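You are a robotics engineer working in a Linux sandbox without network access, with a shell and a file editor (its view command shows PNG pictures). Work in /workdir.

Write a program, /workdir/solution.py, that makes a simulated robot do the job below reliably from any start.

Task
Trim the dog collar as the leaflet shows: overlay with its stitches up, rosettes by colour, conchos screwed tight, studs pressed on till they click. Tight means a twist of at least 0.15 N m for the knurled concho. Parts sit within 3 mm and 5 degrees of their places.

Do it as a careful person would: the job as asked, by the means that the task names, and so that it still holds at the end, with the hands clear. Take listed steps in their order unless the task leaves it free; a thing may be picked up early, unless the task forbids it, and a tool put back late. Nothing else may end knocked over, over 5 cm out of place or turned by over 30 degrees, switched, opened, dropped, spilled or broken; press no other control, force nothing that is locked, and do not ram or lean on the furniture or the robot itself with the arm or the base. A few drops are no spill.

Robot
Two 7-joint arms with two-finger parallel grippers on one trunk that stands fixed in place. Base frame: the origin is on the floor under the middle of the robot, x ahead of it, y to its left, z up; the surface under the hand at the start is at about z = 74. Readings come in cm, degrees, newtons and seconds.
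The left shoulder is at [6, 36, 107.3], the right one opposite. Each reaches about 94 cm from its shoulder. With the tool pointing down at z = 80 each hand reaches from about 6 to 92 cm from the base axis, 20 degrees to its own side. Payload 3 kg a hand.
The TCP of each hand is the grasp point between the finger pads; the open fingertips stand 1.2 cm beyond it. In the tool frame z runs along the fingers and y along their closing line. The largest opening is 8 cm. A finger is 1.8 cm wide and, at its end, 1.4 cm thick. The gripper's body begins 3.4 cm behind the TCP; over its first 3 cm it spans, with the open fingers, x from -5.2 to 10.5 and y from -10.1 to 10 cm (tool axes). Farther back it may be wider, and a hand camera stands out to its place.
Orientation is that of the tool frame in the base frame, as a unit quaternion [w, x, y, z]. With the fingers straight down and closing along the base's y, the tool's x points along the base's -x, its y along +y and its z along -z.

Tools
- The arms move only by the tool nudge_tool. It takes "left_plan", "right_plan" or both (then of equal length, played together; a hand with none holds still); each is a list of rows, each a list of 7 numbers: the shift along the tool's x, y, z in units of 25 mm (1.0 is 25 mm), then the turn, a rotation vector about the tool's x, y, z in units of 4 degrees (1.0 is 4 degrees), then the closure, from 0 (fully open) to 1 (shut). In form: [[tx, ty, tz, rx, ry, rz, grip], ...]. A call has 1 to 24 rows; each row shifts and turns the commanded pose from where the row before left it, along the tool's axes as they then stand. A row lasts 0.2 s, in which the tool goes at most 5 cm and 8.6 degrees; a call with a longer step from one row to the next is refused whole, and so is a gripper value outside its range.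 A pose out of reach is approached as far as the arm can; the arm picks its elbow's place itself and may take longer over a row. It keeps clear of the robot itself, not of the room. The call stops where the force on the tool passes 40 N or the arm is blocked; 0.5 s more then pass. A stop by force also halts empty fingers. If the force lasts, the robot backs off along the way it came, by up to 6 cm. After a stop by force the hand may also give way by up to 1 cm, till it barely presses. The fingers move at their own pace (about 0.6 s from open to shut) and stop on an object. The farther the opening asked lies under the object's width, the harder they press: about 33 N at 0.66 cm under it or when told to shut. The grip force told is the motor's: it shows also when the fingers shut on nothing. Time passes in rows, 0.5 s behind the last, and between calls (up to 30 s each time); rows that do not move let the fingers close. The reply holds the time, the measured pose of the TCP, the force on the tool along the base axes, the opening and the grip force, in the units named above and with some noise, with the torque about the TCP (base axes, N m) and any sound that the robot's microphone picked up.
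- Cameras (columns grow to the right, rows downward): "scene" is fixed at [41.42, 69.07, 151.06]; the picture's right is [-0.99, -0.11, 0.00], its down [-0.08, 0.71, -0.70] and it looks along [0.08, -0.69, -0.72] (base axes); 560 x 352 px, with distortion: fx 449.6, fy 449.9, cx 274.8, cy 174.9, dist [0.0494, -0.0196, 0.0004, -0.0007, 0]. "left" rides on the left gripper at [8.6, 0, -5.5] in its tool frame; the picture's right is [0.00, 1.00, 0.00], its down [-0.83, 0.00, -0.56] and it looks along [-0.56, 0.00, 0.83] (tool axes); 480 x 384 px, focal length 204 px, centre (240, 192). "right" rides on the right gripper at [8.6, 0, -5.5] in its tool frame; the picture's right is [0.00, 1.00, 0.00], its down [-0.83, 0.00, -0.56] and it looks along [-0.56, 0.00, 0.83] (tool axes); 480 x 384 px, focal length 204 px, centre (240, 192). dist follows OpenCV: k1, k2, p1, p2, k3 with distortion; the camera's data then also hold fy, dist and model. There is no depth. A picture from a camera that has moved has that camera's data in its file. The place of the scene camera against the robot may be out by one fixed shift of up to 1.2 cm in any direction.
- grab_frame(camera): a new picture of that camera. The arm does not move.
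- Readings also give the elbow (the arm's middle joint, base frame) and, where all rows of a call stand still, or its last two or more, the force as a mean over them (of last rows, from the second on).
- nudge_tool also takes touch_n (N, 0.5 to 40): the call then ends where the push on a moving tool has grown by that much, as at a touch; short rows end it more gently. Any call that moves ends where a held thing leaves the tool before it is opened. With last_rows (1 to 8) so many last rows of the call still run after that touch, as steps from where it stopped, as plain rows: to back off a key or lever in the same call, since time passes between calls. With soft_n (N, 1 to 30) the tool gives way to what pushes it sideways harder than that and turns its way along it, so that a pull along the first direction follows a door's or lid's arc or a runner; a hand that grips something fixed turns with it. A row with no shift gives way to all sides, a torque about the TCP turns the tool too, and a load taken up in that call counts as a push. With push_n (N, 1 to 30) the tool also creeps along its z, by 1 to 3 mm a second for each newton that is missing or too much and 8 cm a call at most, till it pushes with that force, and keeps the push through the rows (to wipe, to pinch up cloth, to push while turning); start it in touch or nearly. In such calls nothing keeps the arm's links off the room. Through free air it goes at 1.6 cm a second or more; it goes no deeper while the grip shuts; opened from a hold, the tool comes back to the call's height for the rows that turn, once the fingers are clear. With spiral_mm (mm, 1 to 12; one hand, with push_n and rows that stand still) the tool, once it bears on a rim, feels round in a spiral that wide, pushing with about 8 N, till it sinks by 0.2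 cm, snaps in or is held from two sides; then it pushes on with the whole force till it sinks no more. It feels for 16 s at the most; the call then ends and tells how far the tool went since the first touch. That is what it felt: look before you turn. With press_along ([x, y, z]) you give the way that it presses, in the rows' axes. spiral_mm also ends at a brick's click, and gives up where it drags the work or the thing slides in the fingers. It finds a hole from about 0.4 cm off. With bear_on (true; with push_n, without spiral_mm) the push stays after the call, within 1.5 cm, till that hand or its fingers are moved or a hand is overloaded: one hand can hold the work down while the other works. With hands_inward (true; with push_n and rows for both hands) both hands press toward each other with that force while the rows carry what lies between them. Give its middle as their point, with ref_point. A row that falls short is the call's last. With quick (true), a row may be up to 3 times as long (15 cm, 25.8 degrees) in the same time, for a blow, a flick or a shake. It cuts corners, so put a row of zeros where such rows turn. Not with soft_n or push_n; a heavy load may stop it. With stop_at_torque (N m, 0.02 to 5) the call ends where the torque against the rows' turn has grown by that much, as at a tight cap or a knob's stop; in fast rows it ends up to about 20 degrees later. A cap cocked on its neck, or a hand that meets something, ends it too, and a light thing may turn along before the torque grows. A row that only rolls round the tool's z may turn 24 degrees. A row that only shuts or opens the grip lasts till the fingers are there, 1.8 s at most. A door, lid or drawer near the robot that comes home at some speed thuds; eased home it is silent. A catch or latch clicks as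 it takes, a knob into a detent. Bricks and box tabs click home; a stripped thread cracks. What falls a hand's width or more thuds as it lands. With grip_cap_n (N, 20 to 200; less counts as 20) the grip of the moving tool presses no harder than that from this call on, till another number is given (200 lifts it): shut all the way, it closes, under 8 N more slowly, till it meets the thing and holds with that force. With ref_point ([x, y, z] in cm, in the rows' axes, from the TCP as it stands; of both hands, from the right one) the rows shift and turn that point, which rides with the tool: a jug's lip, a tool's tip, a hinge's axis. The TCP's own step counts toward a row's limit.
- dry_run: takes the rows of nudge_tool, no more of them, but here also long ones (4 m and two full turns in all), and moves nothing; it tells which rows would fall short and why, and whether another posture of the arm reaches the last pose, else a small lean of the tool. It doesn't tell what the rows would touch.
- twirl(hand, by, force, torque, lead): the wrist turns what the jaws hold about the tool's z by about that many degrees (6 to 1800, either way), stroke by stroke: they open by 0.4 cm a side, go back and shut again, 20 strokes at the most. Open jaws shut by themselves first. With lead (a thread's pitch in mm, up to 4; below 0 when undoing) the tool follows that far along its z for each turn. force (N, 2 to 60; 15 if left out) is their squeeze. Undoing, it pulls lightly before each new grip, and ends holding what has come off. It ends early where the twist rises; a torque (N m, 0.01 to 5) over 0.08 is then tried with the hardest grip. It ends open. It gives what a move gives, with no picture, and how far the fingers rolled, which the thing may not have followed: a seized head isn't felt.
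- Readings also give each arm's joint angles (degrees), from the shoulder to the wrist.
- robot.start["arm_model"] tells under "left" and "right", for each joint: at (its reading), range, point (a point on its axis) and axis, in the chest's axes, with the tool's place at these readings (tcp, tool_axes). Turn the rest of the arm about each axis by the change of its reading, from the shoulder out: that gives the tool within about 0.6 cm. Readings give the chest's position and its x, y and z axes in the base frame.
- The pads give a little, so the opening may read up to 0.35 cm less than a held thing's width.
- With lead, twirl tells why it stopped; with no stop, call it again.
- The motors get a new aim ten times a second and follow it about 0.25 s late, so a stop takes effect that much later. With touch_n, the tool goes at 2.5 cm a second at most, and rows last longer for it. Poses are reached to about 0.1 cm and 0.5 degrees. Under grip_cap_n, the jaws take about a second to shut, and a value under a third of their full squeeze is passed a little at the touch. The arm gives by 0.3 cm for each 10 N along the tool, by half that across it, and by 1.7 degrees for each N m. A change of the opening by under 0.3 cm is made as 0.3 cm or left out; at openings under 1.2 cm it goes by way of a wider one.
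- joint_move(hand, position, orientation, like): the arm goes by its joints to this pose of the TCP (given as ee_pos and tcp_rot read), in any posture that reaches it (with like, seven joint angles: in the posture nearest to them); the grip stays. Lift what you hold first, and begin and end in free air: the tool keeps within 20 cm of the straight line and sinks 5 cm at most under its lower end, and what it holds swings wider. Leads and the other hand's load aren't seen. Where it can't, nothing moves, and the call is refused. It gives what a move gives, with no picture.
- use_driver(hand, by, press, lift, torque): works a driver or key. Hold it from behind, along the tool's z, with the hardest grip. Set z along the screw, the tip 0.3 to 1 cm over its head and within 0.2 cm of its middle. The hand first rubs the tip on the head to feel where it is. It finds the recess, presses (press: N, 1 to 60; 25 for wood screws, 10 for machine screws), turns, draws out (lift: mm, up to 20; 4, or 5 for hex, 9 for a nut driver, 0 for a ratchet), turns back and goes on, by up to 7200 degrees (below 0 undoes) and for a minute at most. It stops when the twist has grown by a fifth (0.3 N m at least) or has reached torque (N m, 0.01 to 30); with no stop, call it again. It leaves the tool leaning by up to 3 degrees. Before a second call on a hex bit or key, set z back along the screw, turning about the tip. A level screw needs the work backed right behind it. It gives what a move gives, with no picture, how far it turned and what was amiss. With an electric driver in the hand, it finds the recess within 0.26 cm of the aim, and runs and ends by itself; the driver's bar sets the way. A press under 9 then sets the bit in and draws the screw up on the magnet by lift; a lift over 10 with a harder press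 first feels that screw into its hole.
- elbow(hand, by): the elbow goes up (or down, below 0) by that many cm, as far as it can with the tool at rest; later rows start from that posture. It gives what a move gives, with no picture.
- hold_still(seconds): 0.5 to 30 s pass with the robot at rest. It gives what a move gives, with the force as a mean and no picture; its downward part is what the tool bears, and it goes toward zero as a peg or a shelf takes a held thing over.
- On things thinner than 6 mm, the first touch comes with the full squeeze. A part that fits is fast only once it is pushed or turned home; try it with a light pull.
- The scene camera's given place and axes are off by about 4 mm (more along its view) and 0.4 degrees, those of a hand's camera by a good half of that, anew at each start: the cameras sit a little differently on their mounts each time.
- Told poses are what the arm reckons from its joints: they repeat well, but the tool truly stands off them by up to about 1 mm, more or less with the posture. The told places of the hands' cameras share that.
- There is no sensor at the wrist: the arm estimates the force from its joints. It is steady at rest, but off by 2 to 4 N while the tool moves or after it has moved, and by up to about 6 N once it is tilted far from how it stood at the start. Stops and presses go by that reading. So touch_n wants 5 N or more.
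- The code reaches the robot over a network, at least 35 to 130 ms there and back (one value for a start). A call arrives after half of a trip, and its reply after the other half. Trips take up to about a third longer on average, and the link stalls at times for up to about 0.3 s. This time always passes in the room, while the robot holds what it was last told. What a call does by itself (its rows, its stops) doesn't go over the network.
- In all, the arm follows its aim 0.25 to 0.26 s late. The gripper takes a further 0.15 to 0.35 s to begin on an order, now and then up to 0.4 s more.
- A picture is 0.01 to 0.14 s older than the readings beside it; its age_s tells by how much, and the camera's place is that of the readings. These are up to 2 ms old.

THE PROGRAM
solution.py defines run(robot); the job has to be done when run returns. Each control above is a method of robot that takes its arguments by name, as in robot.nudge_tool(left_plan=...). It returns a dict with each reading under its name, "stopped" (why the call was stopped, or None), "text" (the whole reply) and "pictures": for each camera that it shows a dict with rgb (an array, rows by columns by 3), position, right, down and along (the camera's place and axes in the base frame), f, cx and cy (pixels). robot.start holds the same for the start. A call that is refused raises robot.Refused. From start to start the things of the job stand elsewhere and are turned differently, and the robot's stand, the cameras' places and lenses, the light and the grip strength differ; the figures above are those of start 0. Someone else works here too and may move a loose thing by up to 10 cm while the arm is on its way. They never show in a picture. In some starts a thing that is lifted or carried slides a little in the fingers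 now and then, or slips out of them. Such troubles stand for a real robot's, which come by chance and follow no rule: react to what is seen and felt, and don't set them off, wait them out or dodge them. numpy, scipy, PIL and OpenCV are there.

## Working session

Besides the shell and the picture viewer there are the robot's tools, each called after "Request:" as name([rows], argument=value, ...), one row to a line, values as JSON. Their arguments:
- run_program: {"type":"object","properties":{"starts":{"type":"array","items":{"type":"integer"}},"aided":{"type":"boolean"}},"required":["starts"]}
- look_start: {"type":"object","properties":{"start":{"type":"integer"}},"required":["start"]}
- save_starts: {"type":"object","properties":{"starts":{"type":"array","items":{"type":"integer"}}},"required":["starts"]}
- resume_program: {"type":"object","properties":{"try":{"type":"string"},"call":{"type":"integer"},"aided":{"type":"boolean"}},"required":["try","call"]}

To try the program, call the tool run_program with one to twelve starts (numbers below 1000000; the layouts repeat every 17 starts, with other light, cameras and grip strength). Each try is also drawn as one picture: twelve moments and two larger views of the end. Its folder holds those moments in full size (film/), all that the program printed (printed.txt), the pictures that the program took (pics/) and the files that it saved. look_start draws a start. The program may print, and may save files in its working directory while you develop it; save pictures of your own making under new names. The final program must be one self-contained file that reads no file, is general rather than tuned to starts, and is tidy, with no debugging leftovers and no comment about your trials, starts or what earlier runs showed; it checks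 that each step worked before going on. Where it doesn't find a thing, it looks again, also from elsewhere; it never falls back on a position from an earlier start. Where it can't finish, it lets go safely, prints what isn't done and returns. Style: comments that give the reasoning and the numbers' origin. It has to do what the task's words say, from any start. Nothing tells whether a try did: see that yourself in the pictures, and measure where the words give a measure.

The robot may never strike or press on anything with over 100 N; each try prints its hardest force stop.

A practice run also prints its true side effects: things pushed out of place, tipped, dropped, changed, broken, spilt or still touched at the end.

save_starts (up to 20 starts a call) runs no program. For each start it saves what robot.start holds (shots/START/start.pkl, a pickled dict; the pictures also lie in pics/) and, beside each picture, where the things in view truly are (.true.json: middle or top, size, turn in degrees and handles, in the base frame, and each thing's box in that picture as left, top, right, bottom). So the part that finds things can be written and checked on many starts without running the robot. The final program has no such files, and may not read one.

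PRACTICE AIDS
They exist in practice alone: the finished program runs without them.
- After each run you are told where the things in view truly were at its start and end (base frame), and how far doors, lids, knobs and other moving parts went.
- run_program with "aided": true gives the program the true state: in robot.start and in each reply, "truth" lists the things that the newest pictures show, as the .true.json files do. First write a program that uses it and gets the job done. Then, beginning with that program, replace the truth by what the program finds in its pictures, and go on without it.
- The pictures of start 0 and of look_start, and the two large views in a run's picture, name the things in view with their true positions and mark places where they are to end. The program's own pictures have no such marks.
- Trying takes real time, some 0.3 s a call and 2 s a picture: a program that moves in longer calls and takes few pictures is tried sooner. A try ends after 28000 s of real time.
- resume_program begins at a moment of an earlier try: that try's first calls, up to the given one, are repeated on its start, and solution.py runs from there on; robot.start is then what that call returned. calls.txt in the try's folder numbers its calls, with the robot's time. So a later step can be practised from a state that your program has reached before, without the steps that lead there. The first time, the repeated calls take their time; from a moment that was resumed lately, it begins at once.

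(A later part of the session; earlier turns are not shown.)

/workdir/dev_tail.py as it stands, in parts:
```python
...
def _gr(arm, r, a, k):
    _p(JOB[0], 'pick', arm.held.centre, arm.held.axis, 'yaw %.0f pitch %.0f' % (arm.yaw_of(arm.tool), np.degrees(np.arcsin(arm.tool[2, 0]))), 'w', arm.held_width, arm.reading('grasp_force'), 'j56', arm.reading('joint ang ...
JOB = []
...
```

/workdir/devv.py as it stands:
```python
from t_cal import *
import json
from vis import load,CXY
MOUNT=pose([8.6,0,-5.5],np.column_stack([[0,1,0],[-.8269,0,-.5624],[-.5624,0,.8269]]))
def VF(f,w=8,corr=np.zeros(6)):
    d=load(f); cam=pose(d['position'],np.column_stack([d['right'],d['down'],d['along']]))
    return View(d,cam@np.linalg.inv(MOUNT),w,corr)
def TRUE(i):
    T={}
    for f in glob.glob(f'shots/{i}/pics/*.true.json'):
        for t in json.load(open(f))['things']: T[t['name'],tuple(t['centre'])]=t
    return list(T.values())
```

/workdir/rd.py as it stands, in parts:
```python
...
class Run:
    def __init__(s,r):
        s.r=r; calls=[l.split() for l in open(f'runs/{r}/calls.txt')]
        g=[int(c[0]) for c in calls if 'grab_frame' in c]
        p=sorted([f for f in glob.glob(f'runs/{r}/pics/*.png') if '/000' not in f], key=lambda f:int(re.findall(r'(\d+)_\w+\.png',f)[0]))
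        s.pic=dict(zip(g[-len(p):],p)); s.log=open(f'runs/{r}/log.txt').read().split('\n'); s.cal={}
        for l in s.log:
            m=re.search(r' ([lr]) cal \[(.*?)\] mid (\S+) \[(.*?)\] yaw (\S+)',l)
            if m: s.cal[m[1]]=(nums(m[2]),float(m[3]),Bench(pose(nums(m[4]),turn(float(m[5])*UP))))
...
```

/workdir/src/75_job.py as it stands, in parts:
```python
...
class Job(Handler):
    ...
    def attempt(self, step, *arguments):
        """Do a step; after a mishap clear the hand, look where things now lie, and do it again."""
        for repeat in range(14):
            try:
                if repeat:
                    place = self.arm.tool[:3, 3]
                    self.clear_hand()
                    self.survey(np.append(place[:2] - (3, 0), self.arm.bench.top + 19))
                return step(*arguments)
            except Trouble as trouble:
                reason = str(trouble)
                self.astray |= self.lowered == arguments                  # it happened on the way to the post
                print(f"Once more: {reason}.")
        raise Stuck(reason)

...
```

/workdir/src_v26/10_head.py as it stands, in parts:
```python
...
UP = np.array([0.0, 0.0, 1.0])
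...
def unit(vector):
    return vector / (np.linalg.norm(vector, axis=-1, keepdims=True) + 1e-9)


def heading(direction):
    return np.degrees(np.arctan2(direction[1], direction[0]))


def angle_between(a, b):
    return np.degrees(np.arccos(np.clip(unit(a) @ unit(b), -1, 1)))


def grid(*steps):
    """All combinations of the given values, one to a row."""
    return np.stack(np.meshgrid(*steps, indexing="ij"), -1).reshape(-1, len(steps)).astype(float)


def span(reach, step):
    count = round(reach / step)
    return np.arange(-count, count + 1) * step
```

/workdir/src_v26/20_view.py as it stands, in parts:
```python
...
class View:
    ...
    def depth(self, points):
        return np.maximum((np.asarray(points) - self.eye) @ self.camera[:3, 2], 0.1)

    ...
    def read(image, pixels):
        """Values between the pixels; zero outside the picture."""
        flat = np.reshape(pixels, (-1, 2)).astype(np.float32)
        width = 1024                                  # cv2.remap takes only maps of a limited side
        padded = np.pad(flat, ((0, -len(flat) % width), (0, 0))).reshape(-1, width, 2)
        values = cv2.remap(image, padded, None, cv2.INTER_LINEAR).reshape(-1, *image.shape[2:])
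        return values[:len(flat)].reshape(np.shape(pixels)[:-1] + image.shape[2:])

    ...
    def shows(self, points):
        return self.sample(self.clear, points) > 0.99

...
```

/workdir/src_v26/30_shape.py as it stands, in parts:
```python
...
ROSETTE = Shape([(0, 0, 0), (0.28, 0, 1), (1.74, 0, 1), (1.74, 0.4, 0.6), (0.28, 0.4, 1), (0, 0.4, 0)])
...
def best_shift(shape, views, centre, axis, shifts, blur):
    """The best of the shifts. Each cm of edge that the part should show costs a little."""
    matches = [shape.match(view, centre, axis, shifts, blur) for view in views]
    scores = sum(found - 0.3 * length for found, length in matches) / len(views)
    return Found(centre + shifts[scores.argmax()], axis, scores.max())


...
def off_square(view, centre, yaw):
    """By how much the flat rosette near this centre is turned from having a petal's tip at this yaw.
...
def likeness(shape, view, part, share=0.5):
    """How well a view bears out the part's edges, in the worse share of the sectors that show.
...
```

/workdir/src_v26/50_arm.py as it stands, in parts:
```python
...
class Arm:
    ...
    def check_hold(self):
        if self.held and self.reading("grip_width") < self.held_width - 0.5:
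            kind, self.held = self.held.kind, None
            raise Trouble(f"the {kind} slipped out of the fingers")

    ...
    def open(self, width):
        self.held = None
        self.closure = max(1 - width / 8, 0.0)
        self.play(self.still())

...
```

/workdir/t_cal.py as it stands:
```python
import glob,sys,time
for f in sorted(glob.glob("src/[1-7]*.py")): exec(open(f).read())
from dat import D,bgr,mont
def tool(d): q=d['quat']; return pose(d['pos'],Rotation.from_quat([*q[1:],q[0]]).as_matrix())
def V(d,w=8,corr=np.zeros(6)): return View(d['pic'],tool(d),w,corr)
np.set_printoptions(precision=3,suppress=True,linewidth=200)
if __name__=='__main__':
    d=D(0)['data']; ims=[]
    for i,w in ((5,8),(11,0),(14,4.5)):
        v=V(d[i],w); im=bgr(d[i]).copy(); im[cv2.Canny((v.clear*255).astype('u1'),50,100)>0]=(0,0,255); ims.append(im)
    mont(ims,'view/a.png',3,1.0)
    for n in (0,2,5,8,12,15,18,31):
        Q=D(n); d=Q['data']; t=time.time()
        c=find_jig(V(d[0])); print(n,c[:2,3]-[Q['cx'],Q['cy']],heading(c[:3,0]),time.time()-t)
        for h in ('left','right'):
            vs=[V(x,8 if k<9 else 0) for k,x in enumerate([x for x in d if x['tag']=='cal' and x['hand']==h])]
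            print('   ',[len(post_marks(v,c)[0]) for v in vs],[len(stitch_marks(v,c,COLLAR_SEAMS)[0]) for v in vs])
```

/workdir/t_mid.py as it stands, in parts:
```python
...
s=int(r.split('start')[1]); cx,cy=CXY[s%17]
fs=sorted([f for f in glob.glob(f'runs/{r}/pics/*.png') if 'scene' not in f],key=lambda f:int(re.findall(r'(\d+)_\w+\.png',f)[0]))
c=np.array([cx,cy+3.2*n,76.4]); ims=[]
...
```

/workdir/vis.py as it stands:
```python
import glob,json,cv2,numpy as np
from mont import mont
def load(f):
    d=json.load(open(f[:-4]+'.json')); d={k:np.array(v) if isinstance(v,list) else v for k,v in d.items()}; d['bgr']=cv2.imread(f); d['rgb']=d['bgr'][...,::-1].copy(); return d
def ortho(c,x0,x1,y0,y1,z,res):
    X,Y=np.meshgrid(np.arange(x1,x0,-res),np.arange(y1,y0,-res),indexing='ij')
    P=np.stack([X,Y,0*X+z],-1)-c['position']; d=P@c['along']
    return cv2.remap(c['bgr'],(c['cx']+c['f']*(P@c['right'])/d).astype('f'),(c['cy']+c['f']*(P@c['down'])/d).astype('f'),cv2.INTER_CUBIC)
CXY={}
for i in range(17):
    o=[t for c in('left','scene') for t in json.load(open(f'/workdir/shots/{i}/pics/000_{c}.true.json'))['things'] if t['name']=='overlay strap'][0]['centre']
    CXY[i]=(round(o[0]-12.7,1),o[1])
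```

View /workdir/view/a.png

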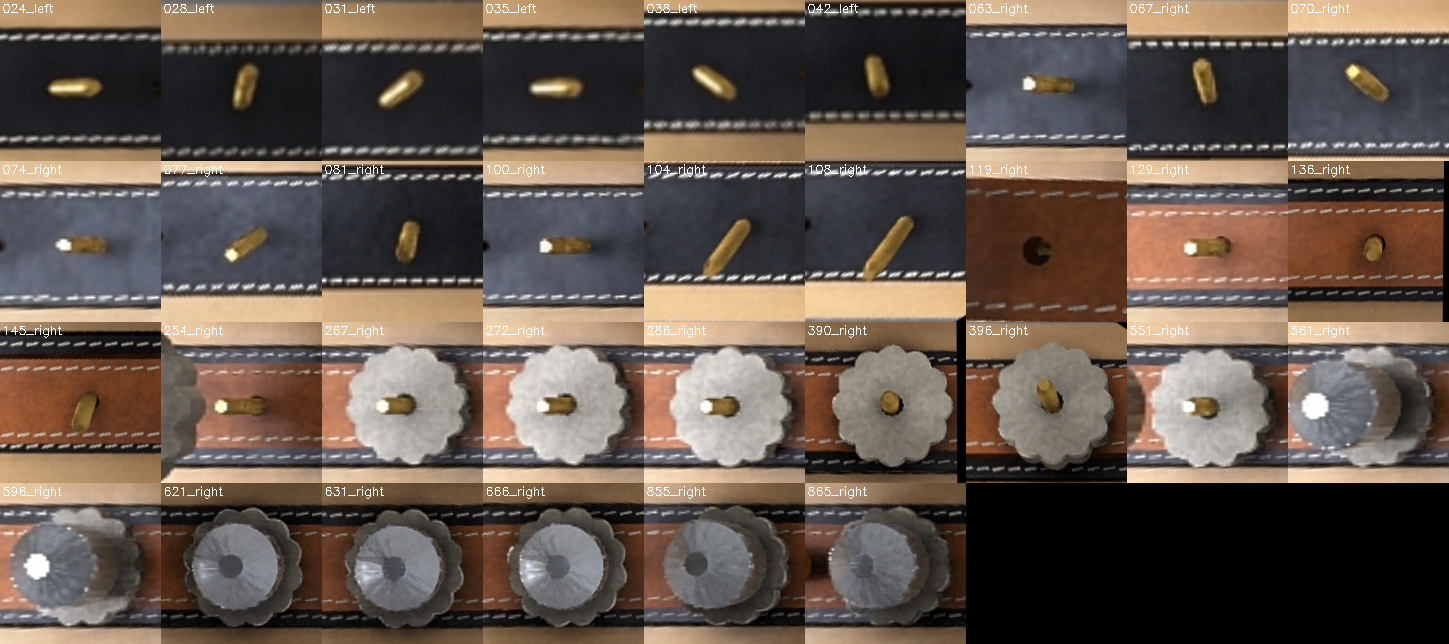

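```bash
cd /workdir && cat > t_mid2.py <<'E'
# petal phase through time
from devv import *
import re,os
for r in sys.argv[1:]:
  s=int(r.split('start')[1]); cx,cy=CXY[s%17]
  fs=sorted([f for f in glob.glob(f'runs/{r}/pics/*.png') if 'scene' not in f],key=lambda f:int(re.findall(r'(\d+)_\w+\.png',f)[0]))
  vs=[VF(f,2.5) for f in fs]
  print(r)
  for n in (4,2,0,-2,-4):
    c=np.array([cx,cy+3.2*n,76.35]); out=[]
    for f,v in zip(fs,vs):
        if int(os.path.basename(f).split('_')[0])>150 and v.depth(c)<15 and v.shows(c+grid((-1.5,0,1.5),(-1.5,0,1.5),(0,))).all() and unit(c-v.eye)[2]<-0.55:
            p=best_shift(ROSETTE,[v],c,UP,grid(span(0.6,0.05),span(0.6,0.05),[0]),1.0)
            l=likeness(ROSETTE,v,p,1)
            if l>0.45: out.append('%s:%.0f'%(os.path.basename(f)[:-4].replace('_left','L').replace('_right','R'),off_square(v,p.centre,0)))
    print('  ',n,' '.join(out))
E
timeout 550 python3 t_mid2.py 034_start257 034_start262 034_start270
```

```text
034_start257
   4 170R:0 176R:0 183L:0 186L:0 189L:2 195L:1 206L:0 220L:1 225L:1 384R:-0 535R:1 541R:2 694R:1 738R:2 763R:0 774R:-6
   2 220L:1 225L:-0 384R:0 387R:-0 390R:0 396R:-1 463R:-0 621R:2 666R:-0 694R:7 704R:1 738R:5 809R:3 819R:0 855R:9
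   0 267R:8 272R:8 286R:0 390R:-0 396R:1 551R:-12 561R:7 596R:5 621R:1 631R:8 666R:7 855R:12 865R:-2
   -2 290R:-0 325R:-1 331R:-0 360L:1 372L:-0 377L:2 479R:-1 490R:3 525R:-5 551R:11 561R:4 596R:-13 741R:4 744R:-3 747R:1 787R:-2 901R:7 912R:-12
   -4 325R:13 372L:1 377L:1 407R:1 454R:8 479R:-3 490R:4 525R:-10 744R:-13 747R:14 793R:-15 799R:-12 832R:-4 947R:7 957R:-1 1020R:8
034_start262
   4 172L:-1 177L:-0 182L:-1 185L:1 188L:0 195L:0 206L:0 218L:0 223L:-0 372L:-0 379L:-0 439L:2 445L:2 451L:1 510L:2 680L:-1 690L:-4 725L:7 750L:14 795L:12 805L:-5
   2 182L:5 218L:0 223L:-0 366L:1 369L:2 372L:2 379L:1 439L:-1 533L:-2 543L:-1 578L:-1 605R:-1 616R:14 664L:-0 839L:2 849L:2
   0 266R:0 271R:0 366L:0 379L:0 461L:-7 472L:-7 507L:-7 533L:-7 543L:-7 578L:-7 605R:-6 616R:-6 650R:-8 734L:-6 740L:-8 885L:10 895L:15
   -2 310R:1 315R:1 345L:-0 357L:-0 362L:-0 389L:-1 400L:1 436L:-1 461L:-0 472L:2 507L:-6 728L:-3 731L:-13 740L:-0 778L:-13 784L:-4 931L:-8 941L:-14
   -4 298R:-15 310R:-8 357L:-1 362L:0 389L:0 400L:-11 436L:-1 772L:0 775L:-0 778L:-11 784L:-8 823L:-11 869L:0 875L:6 976L:-7 986L:5
034_start270
   4 171L:2 176L:2 181L:0 184L:2 187L:1 194L:2 205L:-1 218L:-0 223L:-1 441R:1 515R:-1 519R:2 608L:2 618L:1 652L:1 661L:8 677L:-3 688L:-2 722L:7 757L:7 793L:5 803L:3
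   2 218L:3 223L:3 368R:-0 441R:0 444R:-0 447R:-1 453R:-0 608L:-14 618L:-5 652L:-4 803L:-4 840L:10 852L:2
   0 265R:-0 271R:-0 375R:-0 381R:1 453R:-0 535R:4 731L:-0 852L:-4
   -2 254R:-1 265R:-2 271R:-4 345L:1 357L:-1 362L:1 463R:-0 509R:1 535R:9 545R:15 580R:-9 725L:-7 728L:-8 731L:14 737L:-11 776L:-14 824L:-1 899R:9
   -4 298R:-14 315R:-1 357L:2 362L:4 391R:1 438R:4 463R:2 474R:0 509R:2 725L:10 824L:10 867R:14 870R:-2 873R:-11 912R:-11 935R:8 945R:10
```

```bash
cd /workdir && cat > t_mid3.py <<'E'
from devv import *
import re,os
r=sys.argv[1]; a,b=int(sys.argv[2]),int(sys.argv[3]); n=0
s=int(r.split('start')[1]); cx,cy=CXY[s%17]
fs=sorted([f for f in glob.glob(f'runs/{r}/pics/*.png') if 'scene' not in f],key=lambda f:int(re.findall(r'(\d+)_\w+\.png',f)[0]))
c=np.array([cx,cy+3.2*n,76.35]); ims=[]
for f in fs:
    k=int(os.path.basename(f).split('_')[0])
    if not a<=k<=b: continue
    v=VF(f,2.5); t=v.tool
    ok=v.shows(c+grid((-1.5,0,1.5),(-1.5,0,1.5),(0,))).all()
    p=best_shift(ROSETTE,[v],c,UP,grid(span(0.6,0.05),span(0.6,0.05),[0]),1.0)
    print(os.path.basename(f), (t[:3,3]-[cx,cy,75.4]).round(1), round(heading(t[:3,1])-90), 'pitch %.0f'%angle_between(t[:3,2],-UP), ('d %.0f l %.2f off %.0f'%(v.depth(c),likeness(ROSETTE,v,p,1),off_square(v,p.centre,0)) if ok else ''))
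E
timeout 250 python3 t_mid3.py 034_start262 360 475; timeout 250 python3 t_mid3.py 034_start257 385 555; sed -n 375,465p runs/034_start262/calls.txt | awk '{print $1,$2,$4}' | tr '\n' ';'
```

```text
362_left.png [ -0.1 -12.8   4.8] -90 pitch 0 
366_left.png [-6.3  1.4  5.5] -90 pitch 0 d 14 l 0.89 off 0
369_left.png [-10.3   6.    5.6] -90 pitch 0 d 17 l 0.16 off 0
372_left.png [-2.3  5.9  5.6] -90 pitch 0 
379_left.png [-6.2  8.4  4.9] -150 pitch 0 d 12 l 0.82 off 0
389_left.png [ -0.  -12.8   5.2] -90 pitch 0 
400_left.png [ -0.1 -12.8   6.1] -90 pitch 0 
436_left.png [ -0.  -12.8   6.1] -90 pitch 0 
439_left.png [-8.3  7.3  5.6] -90 pitch 0 
442_left.png [-12.4  11.8   5.6] -90 pitch 0 
445_left.png [-4.3 11.8  5.6] -90 pitch 0 
451_left.png [-8.3 14.4  5. ] -90 pitch 0 
461_left.png [-0.1 -6.3  5.2] -90 pitch 0 d 9 l 1.12 off -7
472_left.png [-0.2 -6.4  6. ] -90 pitch 0 d 10 l 1.03 off -7
387_right.png [-11.    8.    5.6] 90 pitch 0 
390_right.png [-3.   8.   5.5] -270 pitch 0 d 9 l 0.87 off -0
396_right.png [-6.9  5.9  4.8] 90 pitch 0 d 9 l 0.82 off 1
407_right.png [  0.1 -12.9   5.1] 90 pitch 0 d 20 l 0.93 off -0
417_right.png [  0.2 -12.9   6.1] 90 pitch 0 d 21 l 0.94 off -12
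454_right.png [  0.1 -12.9   6. ] 90 pitch 0 d 21 l 0.95 off -12
457_right.png [-13.3  10.9   5.6] -270 pitch 0 
460_right.png [-17.2   6.4   5.5] 90 pitch 0 
463_right.png [-9.2  6.3  5.5] -270 pitch 0 
469_right.png [-13.2   4.3   4.9] 90 pitch 0 
479_right.png [ 0.1 -6.5  5.1] -270 pitch 0 d 16 l 0.56 off 10
490_right.png [ 0.1 -6.6  6. ] -270 pitch 0 d 17 l 1.01 off -12
525_right.png [ 0.1 -6.4  6. ] 90 pitch 0 d 17 l 1.12 off -12
528_right.png [-7.3 25.8  5.7] 90 pitch 0 
531_right.png [-11.3  21.4   5.6] 90 pitch 0 
535_right.png [-3.3 21.4  5.5] 90 pitch 0 
541_right.png [-6.9 19.3  4.9] 90 pitch 1 
551_right.png [ 0.  -0.2  5.1] 90 pitch 0 d 13 l 0.77 off -12
375 455.4 nudge_tool;376 457.1 nudge_tool;377 458.5 nudge_tool;378 459.9 nudge_tool;379 488.4 twirl;380 489.7 nudge_tool;381 492.7 nudge_tool;382 494.4 nudge_tool;383 495.6 nudge_tool;384 497.0 nudge_tool;385 511.0 twirl;386 512.2 nudge_tool;387 513.2 nudge_tool;388 514.0 nudge_tool;389 517.1 nudge_tool;390 517.9 nudge_tool;391 518.0 grab_frame;392 519.6 nudge_tool;393 521.2 nudge_tool;394 521.2 grab_frame;395 522.3 nudge_tool;396 523.1 nudge_tool;397 523.2 grab_frame;398 524.1 nudge_tool;399 524.9 nudge_tool;400 525.0 grab_frame;401 526.5 dry_run;402 527.4 nudge_tool;403 528.2 nudge_tool;404 529.6 nudge_tool;405 530.4 nudge_tool;406 530.4 grab_frame;407 531.2 nudge_tool;408 533.0 nudge_tool;409 534.4 nudge_tool;410 535.7 nudge_tool;411 536.7 nudge_tool;412 537.7 nudge_tool;413 540.1 nudge_tool;414 540.9 nudge_tool;415 541.7 nudge_tool;416 541.7 grab_frame;417 542.7 nudge_tool;418 543.7 nudge_tool;419 544.7 nudge_tool;420 546.8 nudge_tool;421 548.0 nudge_tool;422 549.0 nudge_tool;423 549.8 nudge_tool;424 550.5 nudge_tool;425 551.3 nudge_tool;426 551.4 grab_frame;427 552.2 nudge_tool;428 553.0 nudge_tool;429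 553.7 nudge_tool;430 554.5 nudge_tool;431 556.3 nudge_tool;432 557.5 nudge_tool;433 558.8 nudge_tool;434 587.4 twirl;435 588.7 nudge_tool;436 591.6 nudge_tool;437 593.4 nudge_tool;438 594.8 nudge_tool;439 596.2 nudge_tool;440 624.8 twirl;441 626.0 nudge_tool;442 629.0 nudge_tool;443 630.8 nudge_tool;444 632.2 nudge_tool;445 633.4 nudge_tool;446 662.0 twirl;447 663.2 nudge_tool;448 666.2 nudge_tool;449 668.0 nudge_tool;450 669.1 nudge_tool;451 670.5 nudge_tool;452 684.5 twirl;453 685.7 nudge_tool;454 686.7 nudge_tool;455 687.5 nudge_tool;456 690.6 nudge_tool;457 691.4 nudge_tool;458 691.5 grab_frame;459 693.3 nudge_tool;460 694.9 nudge_tool;461 694.9 grab_frame;462 696.1 nudge_tool;463 696.8 nudge_tool;464 696.9 grab_frame;465 697.9 nudge_tool;
```

```bash
cd /workdir && cat > t_mid4.py <<'E'
from devv import *
import re,os
r=sys.argv[1]; ks=[int(a) for a in sys.argv[2:]]
grabs=[int(l.split()[0]) for l in open(f'runs/{r}/calls.txt') if 'grab_frame' in l]
fs=sorted([p for p in glob.glob(f'runs/{r}/pics/*.png') if '/000_' not in p],key=lambda f:int(re.findall(r'(\d+)_\w+\.png',f)[0]))
print(len(grabs),len(fs))
num=[int(re.findall(r'(\d+)_\w+\.png',f)[0]) for f in fs]
cs=[grabs[num.index(k)] for k in ks]; print(cs)
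L=open(f'runs/{r}/calls.txt').read().split('\n')
print('\n'.join(L[cs[0]-8:cs[-1]+1]))
ims=[cv2.resize(cv2.imread(fs[num.index(k)]),None,fx=1.5,fy=1.5,interpolation=cv2.INTER_CUBIC) for k in ks]
cv2.imwrite('view/a.png',np.hstack(ims))
E
timeout 250 python3 t_mid4.py 034_start257 407 417
```

```text
141 141
[366, 376]
359 398.2 s nudge_tool
360 399.6 s nudge_tool
361 400.6 s nudge_tool
362 401.6 s nudge_tool
363 404.0 s nudge_tool
364 405.0 s nudge_tool
365 405.8 s nudge_tool
366 405.9 s grab_frame
367 407.0 s nudge_tool
368 408.0 s nudge_tool
369 409.0 s nudge_tool
370 411.2 s nudge_tool
371 412.4 s nudge_tool
372 413.5 s nudge_tool
373 414.3 s nudge_tool
374 415.1 s nudge_tool
375 415.9 s nudge_tool
376 416.0 s grab_frame
377 416.9 s nudge_tool
```

View /workdir/view/a.png

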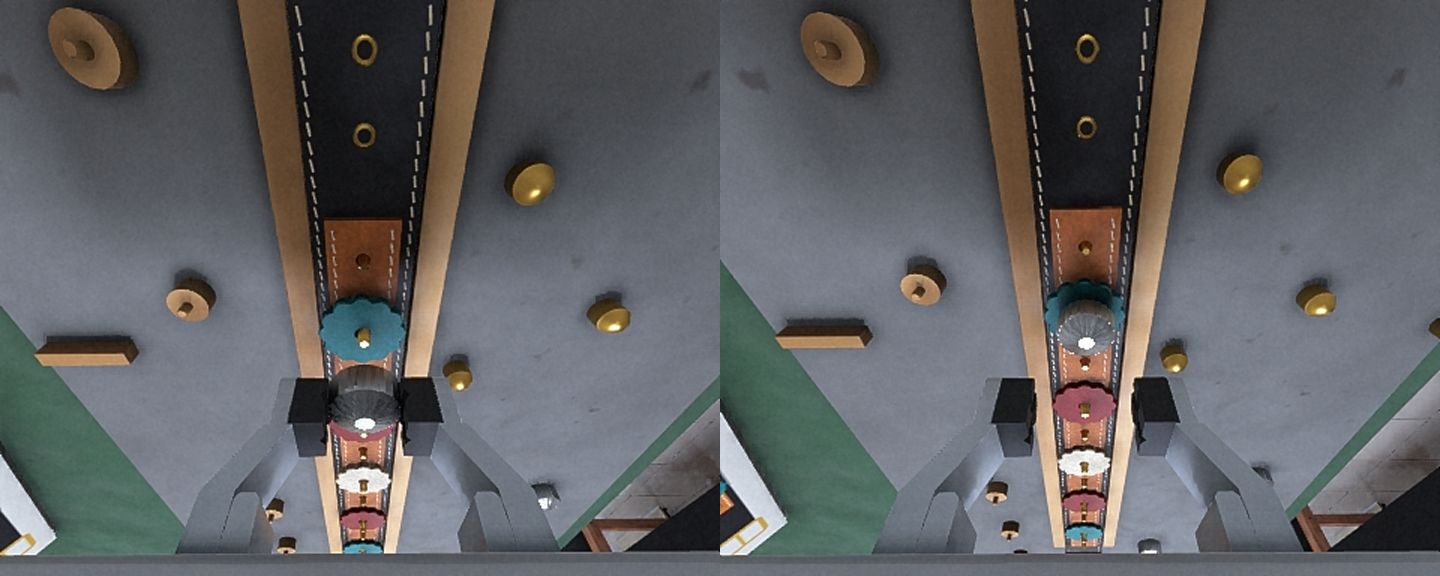

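```bash
cd /workdir; for d in runs/0*_start*; do p=$d/printed.txt; [ -f $p ] && n=$(wc -l < $d/calls.txt) && echo "$(basename $d) calls=$n $(grep -h -E 'slipped|shifted|moved|gone' $p | sed 's/Once more: //; s/ out of the fingers//' | sort | uniq -c | tr '\n' ' ' | tr -s ' ')"; done | awk '{split($2,a,"="); if (a[2]>60) print}' | cut -c1-200
```

```text
007_start13 calls=77 
008_start13 calls=107 
009_start13 calls=96 
010_start0 calls=107 
010_start12 calls=107 
010_start15 calls=107 
010_start18 calls=107 
010_start2 calls=107 
010_start31 calls=107 
010_start5 calls=107 
010_start8 calls=107 
012_start0 calls=284 
012_start13 calls=275 
012_start2 calls=65 
012_start5 calls=108 
013_start0 calls=425 
013_start13 calls=199 
013_start2 calls=207 
013_start5 calls=201 
014_start102 calls=557 
014_start104 calls=1189 
014_start114 calls=785 
014_start5 calls=1322 
015_start2 calls=2290 
016_start102 calls=984 
016_start104 calls=550 
016_start12 calls=1090 
016_start5 calls=494 
017_start35 calls=1018 
017_start38 calls=960 
017_start41 calls=857 
017_start50 calls=928 
018_start35 calls=996 
018_start43 calls=1366 
018_start44 calls=1233 
018_start47 calls=557 
019_start17 calls=812 
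019_start24 calls=1948 
019_start25 calls=2820 
019_start29 calls=2308 
020_start2 calls=128 
021_start16 calls=128 
021_start2 calls=124 
021_start24 calls=126 
021_start29 calls=128 
022_start28 calls=1284 
022_start32 calls=1324 
022_start34 calls=1975 
022_start48 calls=1363 
023_start10 calls=307 
023_start13 calls=316 
023_start16 calls=254 
023_start3 calls=318 
023_start4 calls=286 
023_start6 calls=271 
023_start8 calls=294 
023_start9 calls=310 
024_start10 calls=182 
024_start13 calls=321 
024_start16 calls=307 
024_start3 calls=244 
024_start4 calls=174 
024_start6 calls=277 
024_start8 calls=173 
024_start9 calls=184 
025_start204 calls=1076 
025_start205 calls=1005 
025_start206 calls=1110  1 the stud slipped. 
025_start207 calls=916 
026_start208 calls=918 
026_start209 calls=950 
026_start211 calls=937 
026_start216 calls=1055  2 the concho slipped. 
027_start210 calls=931 
027_start212 calls=941 
027_start213 calls=943 
027_start215 calls=912 
027_start218 calls=916 
027_start219 calls=918 
027_start220 calls=906 
027_start221 calls=1142  1 the red rosette slipped. 1 the teal rosette slipped. 
028_start10 calls=604 
028_start13 calls=414 
028_start16 calls=461 
028_start3 calls=471 
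028_start4 calls=449 
028_start6 calls=440 
028_start8 calls=403 
028_start9 calls=449 
029_start238 calls=1043 
029_start239 calls=680 
029_start243 calls=963 
029_start250 calls=1038 
030_start239 calls=637 
031_start239 calls=638 
032_start13 calls=919 
032_start3 calls=904 
032_start6 calls=982 
032_start9 calls=932 
033_start0 calls=406 
033_start12 calls=398 
033_start4 calls=396 
033_start8 calls=411 
034_start255 calls=1092 
034_start256 calls=976 
034_start257 calls=995 
034_start259 calls=943 
034_start260 calls=981 
034_start262 calls=936 
034_start263 calls=938 
034_start266 calls=1029  1 the overlay slipped. 
034_start267 calls=1021 
034_start269 calls=406  1 the overlay slipped. 
034_start270 calls=942 
034_start271 calls=967  1 the overlay slipped. 
```

```bash
cd /workdir && cat x_ov.py; cat build.sh; cat dev_log.py | head -120; python3 - <<'E'
import json,glob
for i in (0,2,14,11,16):
    T={}
    for f in glob.glob(f'shots/{i}/pics/*.true.json'):
        for t in json.load(open(f))['things']: T[t['name'],tuple(t['centre'])]=t
    c=[t for t in T.values() if 'collar' in t['name']]
    print(i,[(t['name'],t['centre'],t.get('size'),t.get('turn')) for t in T.values() if not any(k in t['name'] for k in ('stud','concho'))])
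E
```

```text
import random
ST=dict(n=0,rng=None)
_to=Job.take_overlay
def _t(self):
    _to(self); arm=self.arm; ST['n']+=1
    rng=ST['rng']=ST['rng'] or random.Random(str(arm.correction)+SEED)
    if ST['n']==0: print('PUTBACK'); arm.travel(aim(arm.bench.at(0,0,TRAVEL),arm.usual_yaw())); raise Trouble('induced')
    if ST['n']<=1:
        start=arm.tool; end=aim(arm.bench.at(0,0,TRAVEL),arm.usual_yaw()); f=rng.choice([0.15,0.3,0.5,0.7,0.85,0.95])
        p=(1-f)*start[:3,3]+f*end[:3,3]; p[2]=end[2,3]
        arm.travel(aim(p,arm.usual_yaw()+rng.uniform(-6,6))); print('DROP overlay',arm.bench.local(p),f)
        arm.open(arm.held_width+0.7); arm.play(arm.still(3)); raise Trouble('induced drop')
Job.take_overlay=_t
_fo=find_overlay
def find_overlay(v,b):
    r=_fo(v,b); print('find',None if r is None else (b.local(r[:3,3]),round(heading(r[:3,0]),1)),_near(b.at(0,0),'overlay')); return r
def work(job):
    job.prepare(); job.lay_overlay()
SEED='a'
#!/bin/bash
cd /workdir; cat src/[1-7]*.py dev_log.py dev_tail.py $1 > solution.py; python3 -c "import solution"


# ======== dev only ========
import sys, time
np.set_printoptions(precision=2, suppress=True, linewidth=200)
def devlog():
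    sys.stdout = open("log.txt", "w", buffering=1)
def tell(arm, tag):
    L = arm.reply
    extra = [l for l in L['text'].split('\n') if not l.split(':')[0] in L and not l.startswith(('left_', 'right_', 'chest', 'truth'))]
    print('t%.0f' % L['t'], arm.name[0], tag, arm.reading('ee_pos'), 'F', arm.reading('force'), 'w', arm.reading('grip_width'), arm.reading('grasp_force'), 'stop', L['stopped'], L.get('heard', ''), extra or '')
0 [('overlay strap', [69.7, 1.5, 76.3], [35.0, 2.6, 0.3], None), ('teal leather rosette', [64.0, 23.5, 76.4], [3.6, 3.6, 0.4], None), ('red leather rosette', [64.0, -12.5, 76.4], [3.6, 3.6, 0.4], None), ('cream leather rosette', [64.0, -20.5, 76.4], [3.6, 3.6, 0.4], None), ('red leather rosette', [64.0, 15.5, 76.4], [3.6, 3.6, 0.4], None), ('teal leather rosette', [64.0, 7.5, 76.4], [3.6, 3.6, 0.4], None)]
2 [('overlay strap', [74.7, -8.5, 76.3], [35.0, 2.6, 0.3], None), ('teal leather rosette', [69.0, 13.5, 76.4], [3.6, 3.6, 0.4], None), ('red leather rosette', [69.0, -22.5, 76.4], [3.6, 3.6, 0.4], None), ('cream leather rosette', [69.0, -30.5, 76.4], [3.6, 3.6, 0.4], None), ('red leather rosette', [69.0, 5.5, 76.4], [3.6, 3.6, 0.4], None), ('teal leather rosette', [69.0, -2.5, 76.4], [3.6, 3.6, 0.4], None)]
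14 [('overlay strap', [69.7, 1.5, 76.3], [35.0, 2.6, 0.3], None), ('teal leather rosette', [64.0, 23.5, 76.4], [3.6, 3.6, 0.4], None), ('red leather rosette', [64.0, -12.5, 76.4], [3.6, 3.6, 0.4], None), ('cream leather rosette', [64.0, -20.5, 76.4], [3.6, 3.6, 0.4], None), ('red leather rosette', [64.0, 15.5, 76.4], [3.6, 3.6, 0.4], None), ('teal leather rosette', [64.0, 7.5, 76.4], [3.6, 3.6, 0.4], None)]
11 [('overlay strap', [74.7, 6.5, 76.3], [35.0, 2.6, 0.3], None), ('teal leather rosette', [69.0, 28.5, 76.4], [3.6, 3.6, 0.4], None), ('red leather rosette', [69.0, -7.5, 76.4], [3.6, 3.6, 0.4], None), ('cream leather rosette', [69.0, -15.5, 76.4], [3.6, 3.6, 0.4], None), ('red leather rosette', [69.0, 20.5, 76.4], [3.6, 3.6, 0.4], None), ('teal leather rosette', [69.0, 12.5, 76.4], [3.6, 3.6, 0.4], None)]
16 [('overlay strap', [59.7, 1.5, 76.3], [35.0, 2.6, 0.3], None), ('teal leather rosette', [54.0, 23.5, 76.4], [3.6, 3.6, 0.4], None), ('red leather rosette', [54.0, -12.5, 76.4], [3.6, 3.6, 0.4], None), ('cream leather rosette', [54.0, -20.5, 76.4], [3.6, 3.6, 0.4], None), ('red leather rosette', [54.0, 15.5, 76.4], [3.6, 3.6, 0.4], None), ('teal leather rosette', [54.0, 7.5, 76.4], [3.6, 3.6, 0.4], None)]
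```

```bash
cd /workdir && diff runs/029_start238/solution.py runs/034_start266/solution.py | head -220
```

```text
292,307c292,302
< def petal_of(views, rosette):
<     """The direction to the tip of a petal. Between notches and tips, the leather's colour comes once a petal."""
<     plane, top = axes_about(rosette.axis), rosette.centre + ROSETTE.height / 2 * rosette.axis
<     ways = np.array(directions([90], 2.5))
<     wave = 0
<     for view in views:
<         rim, leather = (np.log(view.sample(view.rgb, top + radius * ways @ plane) + 10) for radius in (1.7, 1.3))
<         unlike = np.minimum(np.linalg.norm(rim - leather, axis=1), 0.5)               # capped against glare
<         wave += (unlike.mean() - unlike) * view.shows(top + 1.7 * ways @ plane) @ (ways @ (1, 1j, 0)) ** PETALS
<     return turn(np.angle(wave, deg=True) / PETALS * UP)[:, 0] @ plane
< 
< 
< def off_square(petal, yaw):
<     """By how much a rosette with a petal this way is turned from having one at this yaw."""
<     pitch = 360 / PETALS
<     return (heading(petal) - yaw + pitch / 2) % pitch - pitch / 2
---
> def off_square(view, centre, yaw):
>     """By how much the flat rosette near this centre is turned from having a petal's tip at this yaw.
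> 
>     On a circle between notches and tips, the leather's colour comes once a petal. The phase is good to 2 degrees.
>     """
>     centre = best_shift(ROSETTE, [view], centre, UP, grid(span(0.2, 0.03), span(0.2, 0.03), [0]), 0.7).centre
>     top, ways = centre + ROSETTE.height / 2 * UP, np.array(directions([90], 2.5))
>     rim, leather = (np.log(view.sample(view.rgb, top + radius * ways) + 10) for radius in (1.7, 1.3))
>     unlike = np.minimum(np.linalg.norm(rim - leather, axis=1), 0.5)                   # capped against glare
>     phases = (ways @ turn(yaw * UP) @ (1, 1j, 0)) ** PETALS
>     return np.angle((unlike.mean() - unlike) * view.shows(top + 1.7 * ways) @ phases, deg=True) / PETALS
471a467,476
> def collar_follows(before, after, collar, centre):
>     """Whether the collar round a held part kept its place in the pictures of a moving hand, and not in the room."""
>     points = apply(collar, grid(span(1.9, 0.1), span(22, 0.05), [0]))
>     beside = np.linalg.norm(np.cross(unit(points - before.eye), centre - before.eye), axis=1) > 2.2     # the part
>     points = points[beside & (np.linalg.norm(points - centre, axis=1) < 7) & before.shows(points) & after.shows(points)]
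>     seen = before.sample(before.rgb, points)
>     with_hand, with_room = (((view.sample(after.rgb, points) - seen) ** 2).sum() for view in (before, after))
>     return with_hand < with_room
> 
> 
896c901
<         """Shut on a part that is this wide between the fingers, and lift it."""
---
>         """Shut on a part that is this wide between the fingers."""
904a910,912
> 
>     def lift(self):
>         """Gently up, till clear of posts and pegs."""
995c1003
< def approaches(arm, shape, axis, petal):
---
> def approaches(arm, shape, axis):
998,1002c1006,1008
<     if tilt <= LEVEL and shape is ROSETTE:            # taken by two petals' tips, it comes square onto the collar
<         square = usual + off_square(petal, usual)
<         return [(0.3 * abs(off) + 4 * (off % 30), square + off, 0, 2 * shape.radius) for off in span(150, 15)]
<     if tilt <= LEVEL:
<         return [(0.05 * abs(off), usual + off, 0, 2 * shape.radius) for off in span(150, 15)]
---
>     if tilt <= LEVEL:                                 # a rosette should keep its petals square to the collar
>         askew = 0.5 if shape is ROSETTE else 0.05
>         return [(askew * abs(off), usual + off, 0, 2 * shape.radius) for off in span(150, 15)]
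1019c1025
< def grips(arm, shape, part, petal, obstacles):
---
> def grips(arm, shape, part, obstacles):
1021c1027
<     options = [o for o in approaches(arm, shape, part.axis, petal) if -190 < o[1] * arm.side < 65]  # the wrist's range
---
>     options = [o for o in approaches(arm, shape, part.axis) if -190 < o[1] * arm.side < 65]       # the wrist's range
1093a1100
>         self.caught = []            # places where a part that seemed loose hung on a post
1230d1236
<         petal = petal_of(views, part) if shape is ROSETTE else None
1232c1238
<         grip = next((g for g in islice(grips(arm, shape, part, petal, around), 40) if arm.can_reach(g.tool)), None)
---
>         grip = next((g for g in islice(grips(arm, shape, part, around), 40) if arm.can_reach(g.tool)), None)
1245a1252,1256
>         if arm.bench.on_jig(better.centre) and self.hangs_on_post():
>             arm.let_go()
>             self.caught.append(better.centre)
>             raise Trouble(f"the {loose.kind} is on a post already")
>         arm.lift()
1248d1258
<         square = petal is None or abs(off_square(petal @ grip.tool[:3, :3], 0)) < 3
1250c1260,1274
<         return square and angle_between(arm.held.axis, -UP) < 3 and arm.held.centre[2] > 0.5
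---
>         return angle_between(arm.held.axis, -UP) < 3 and arm.held.centre[2] > 0.5
> 
>     def hangs_on_post(self):
>         """Whether the held part has caught on a post, as a concho does with its first thread.
> 
>         The collar is too light to feel. So lift by less than the rails' height, and set it back if it comes along.
>         """
>         arm, low = self.arm, self.arm.tool
>         before = arm.look()
>         for _ in range(2):                            # the first move may only take the push off
>             arm.move(raised(low, 0.35), step=0.2)
>         if not collar_follows(before, arm.look(), arm.bench.collar, apply(low, arm.held.centre)):
>             return False
>         arm.feel(raised(low, -0.1))
>         return True
1321c1345
<             arm.move(raised(arm.tool, 1.5), step=0.8)
---
>             arm.lift()
1434c1458
<         arm.move(raised(arm.tool, 1.5), step=0.8)
---
>         arm.lift()
1484a1509
>         arm.lift()
1529c1554
<         if self.lowered != (kind, post) or not self.still_on(shape, post):
---
>         if not self.already_on(kind, post):
1530a1556,1557
>         if shape is ROSETTE:
>             self.square_up(post)
1544c1571,1574
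<     def still_on(self, shape, post):
---
>     def already_on(self, kind, post):
>         caught = kind == "concho" and count_near(self.caught, self.post(post))
>         if not caught and self.lowered != (kind, post):
>             return False
1547c1577
<         return self.gap_under(shape, post) is not None
---
>         return caught or self.gap_under(KINDS[kind].shape, post) is not None
1558c1588,1590
<         if not self.thread_on(self.over(post, tip) @ offset, MOUNTS[shape].drop) and not arm.clicked:
---
>         sank = self.thread_on(self.over(post, tip) @ offset, MOUNTS[shape].drop)
>         # A part that has slid in the fingers is on its post sooner than reckoned; the spiral then feels it held.
>         if not (sank or arm.clicked or "held from two sides" in arm.reply["text"] or self.hangs_on_post()):
1562a1595,1611
> 
>     def square_up(self, post):
>         """A rosette may have turned on its way. Turn it back on its post, till two petals point across the collar."""
>         arm, seat = self.arm, MOUNTS[ROSETTE].seat
>         centre, yaw = self.post(post, seat + ROSETTE.height / 2, self.collar), arm.usual_yaw(self.collar)
>         for _ in range(4):
>             arm.travel(self.over(post, seat + ROSETTE.height + 3.6))
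>             off = off_square(arm.look(), centre, yaw)
>             if abs(off) < 3:                          # with the measure's error, that is within the 5 degrees allowed
>                 return
>             arm.open(2 * ROSETTE.radius + 0.9)
>             self.reach_down(aim(self.post(post, seat + FINGERTIP + 0.05, self.collar), yaw + off), "rosette")
>             arm.shut()
>             arm.move(aim(arm.tool[:3, 3], yaw))
>             arm.open(2 * ROSETTE.radius + 0.9)
>             arm.lift()
>         print("A rosette sits on its post, but its petals may not lie square.")
```

```bash
cd /workdir && for s in 266 269 271 267; do echo == $s; cat runs/034_start$s/printed.txt | head -20; sed -n 84,122p runs/034_start$s/calls.txt | awk '{print $1,$2,substr($4,1,4)}' | tr '\n' ';'; echo; done; ls -d src_v*
```

```text
== 266
Once more: the overlay slipped out of the fingers.
Once more: the concho doesn't go on its post.
The collar is trimmed.
84 114.2 nudg;85 114.3 grab;86 115.3 nudg;87 116.5 nudg;88 117.3 nudg;89 117.5 grab;90 118.4 nudg;91 119.2 nudg;92 119.3 grab;93 120.2 nudg;94 122.0 nudg;95 123.2 nudg;96 124.6 nudg;97 126.0 nudg;98 127.0 nudg;99 128.0 nudg;100 129.2 nudg;101 130.4 nudg;102 133.4 nudg;103 135.0 nudg;104 135.1 grab;105 137.3 nudg;106 138.1 nudg;107 138.2 grab;108 141.3 nudg;109 142.1 nudg;110 142.2 grab;111 144.0 nudg;112 145.3 nudg;113 146.1 nudg;114 146.2 grab;115 147.2 nudg;116 148.0 nudg;117 148.1 grab;118 149.0 nudg;119 150.8 nudg;120 152.2 nudg;121 153.2 nudg;122 154.4 nudg;
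== 269
Once more: the overlay slipped out of the fingers.
Once more: the overlay doesn't lie flat where it was seen.
Once more: the fingers didn't get the overlay by its sides.
Once more: the fingers didn't get the overlay by its sides.
Once more: the fingers didn't get the overlay by its sides.
Once more: the fingers didn't get the overlay by its sides.
Once more: the fingers didn't get the overlay by its sides.
Once more: the fingers didn't get the overlay by its sides.
Once more: the fingers didn't get the overlay by its sides.
Once more: the fingers didn't get the overlay by its sides.
Once more: the fingers didn't get the overlay by its sides.
Once more: the fingers didn't get the overlay by its sides.
Once more: the fingers didn't get the overlay by its sides.
Once more: the fingers didn't get the overlay by its sides.
Not finished: the overlay, the rosettes, the conchos, the studs. The reason: the fingers didn't get the overlay by its sides.
84 103.5 nudg;85 104.7 nudg;86 105.5 nudg;87 105.6 grab;88 106.5 nudg;89 107.3 nudg;90 107.4 grab;91 108.4 nudg;92 110.2 nudg;93 111.4 nudg;94 112.6 nudg;95 114.0 nudg;96 115.0 nudg;97 115.8 nudg;98 117.3 nudg;99 118.5 nudg;100 119.7 nudg;101 122.7 nudg;102 124.2 nudg;103 124.3 grab;104 127.2 nudg;105 128.0 nudg;106 128.0 grab;107 131.1 nudg;108 131.9 nudg;109 131.9 grab;110 133.2 nudg;111 134.2 nudg;112 135.0 nudg;113 135.1 grab;114 135.9 nudg;115 136.8 nudg;116 137.6 nudg;117 137.6 grab;118 138.9 nudg;119 140.1 nudg;120 143.1 nudg;121 144.3 nudg;122 144.4 grab;
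== 271
Once more: the overlay slipped out of the fingers.
The collar is trimmed.
84 101.9 nudg;85 102.7 nudg;86 102.8 grab;87 105.8 nudg;88 106.6 nudg;89 106.7 grab;90 107.9 nudg;91 109.1 nudg;92 109.8 nudg;93 109.9 grab;94 110.8 nudg;95 111.6 nudg;96 111.7 grab;97 112.5 nudg;98 114.3 nudg;99 115.7 nudg;100 116.9 nudg;101 118.2 nudg;102 119.2 nudg;103 120.0 nudg;104 121.0 nudg;105 122.2 nudg;106 125.2 nudg;107 126.5 nudg;108 126.6 grab;109 129.0 nudg;110 129.8 nudg;111 129.9 grab;112 133.1 nudg;113 133.9 nudg;114 133.9 grab;115 135.9 nudg;116 137.2 nudg;117 138.0 nudg;118 138.0 grab;119 138.9 nudg;120 139.7 nudg;121 139.8 grab;122 140.7 nudg;
== 267
The collar is trimmed.
84 106.8 nudg;85 106.8 grab;86 108.0 nudg;87 109.2 nudg;88 110.0 nudg;89 110.0 grab;90 110.9 nudg;91 111.7 nudg;92 111.8 grab;93 112.7 nudg;94 114.4 nudg;95 115.6 nudg;96 116.8 nudg;97 118.1 nudg;98 119.1 nudg;99 119.9 nudg;100 121.7 nudg;101 122.5 nudg;102 122.5 grab;103 124.2 nudg;104 125.2 nudg;105 126.4 nudg;106 130.3 nudg;107 131.5 nudg;108 132.9 nudg;109 133.7 nudg;110 133.7 grab;111 134.9 nudg;112 136.5 nudg;113 136.5 grab;114 137.5 nudg;115 138.3 nudg;116 138.3 grab;117 139.5 nudg;118 140.2 nudg;119 140.3 grab;120 141.2 dry_;121 142.4 nudg;122 143.1 nudg;
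src_v14
src_v18
src_v21
src_v24
src_v25
src_v26
```

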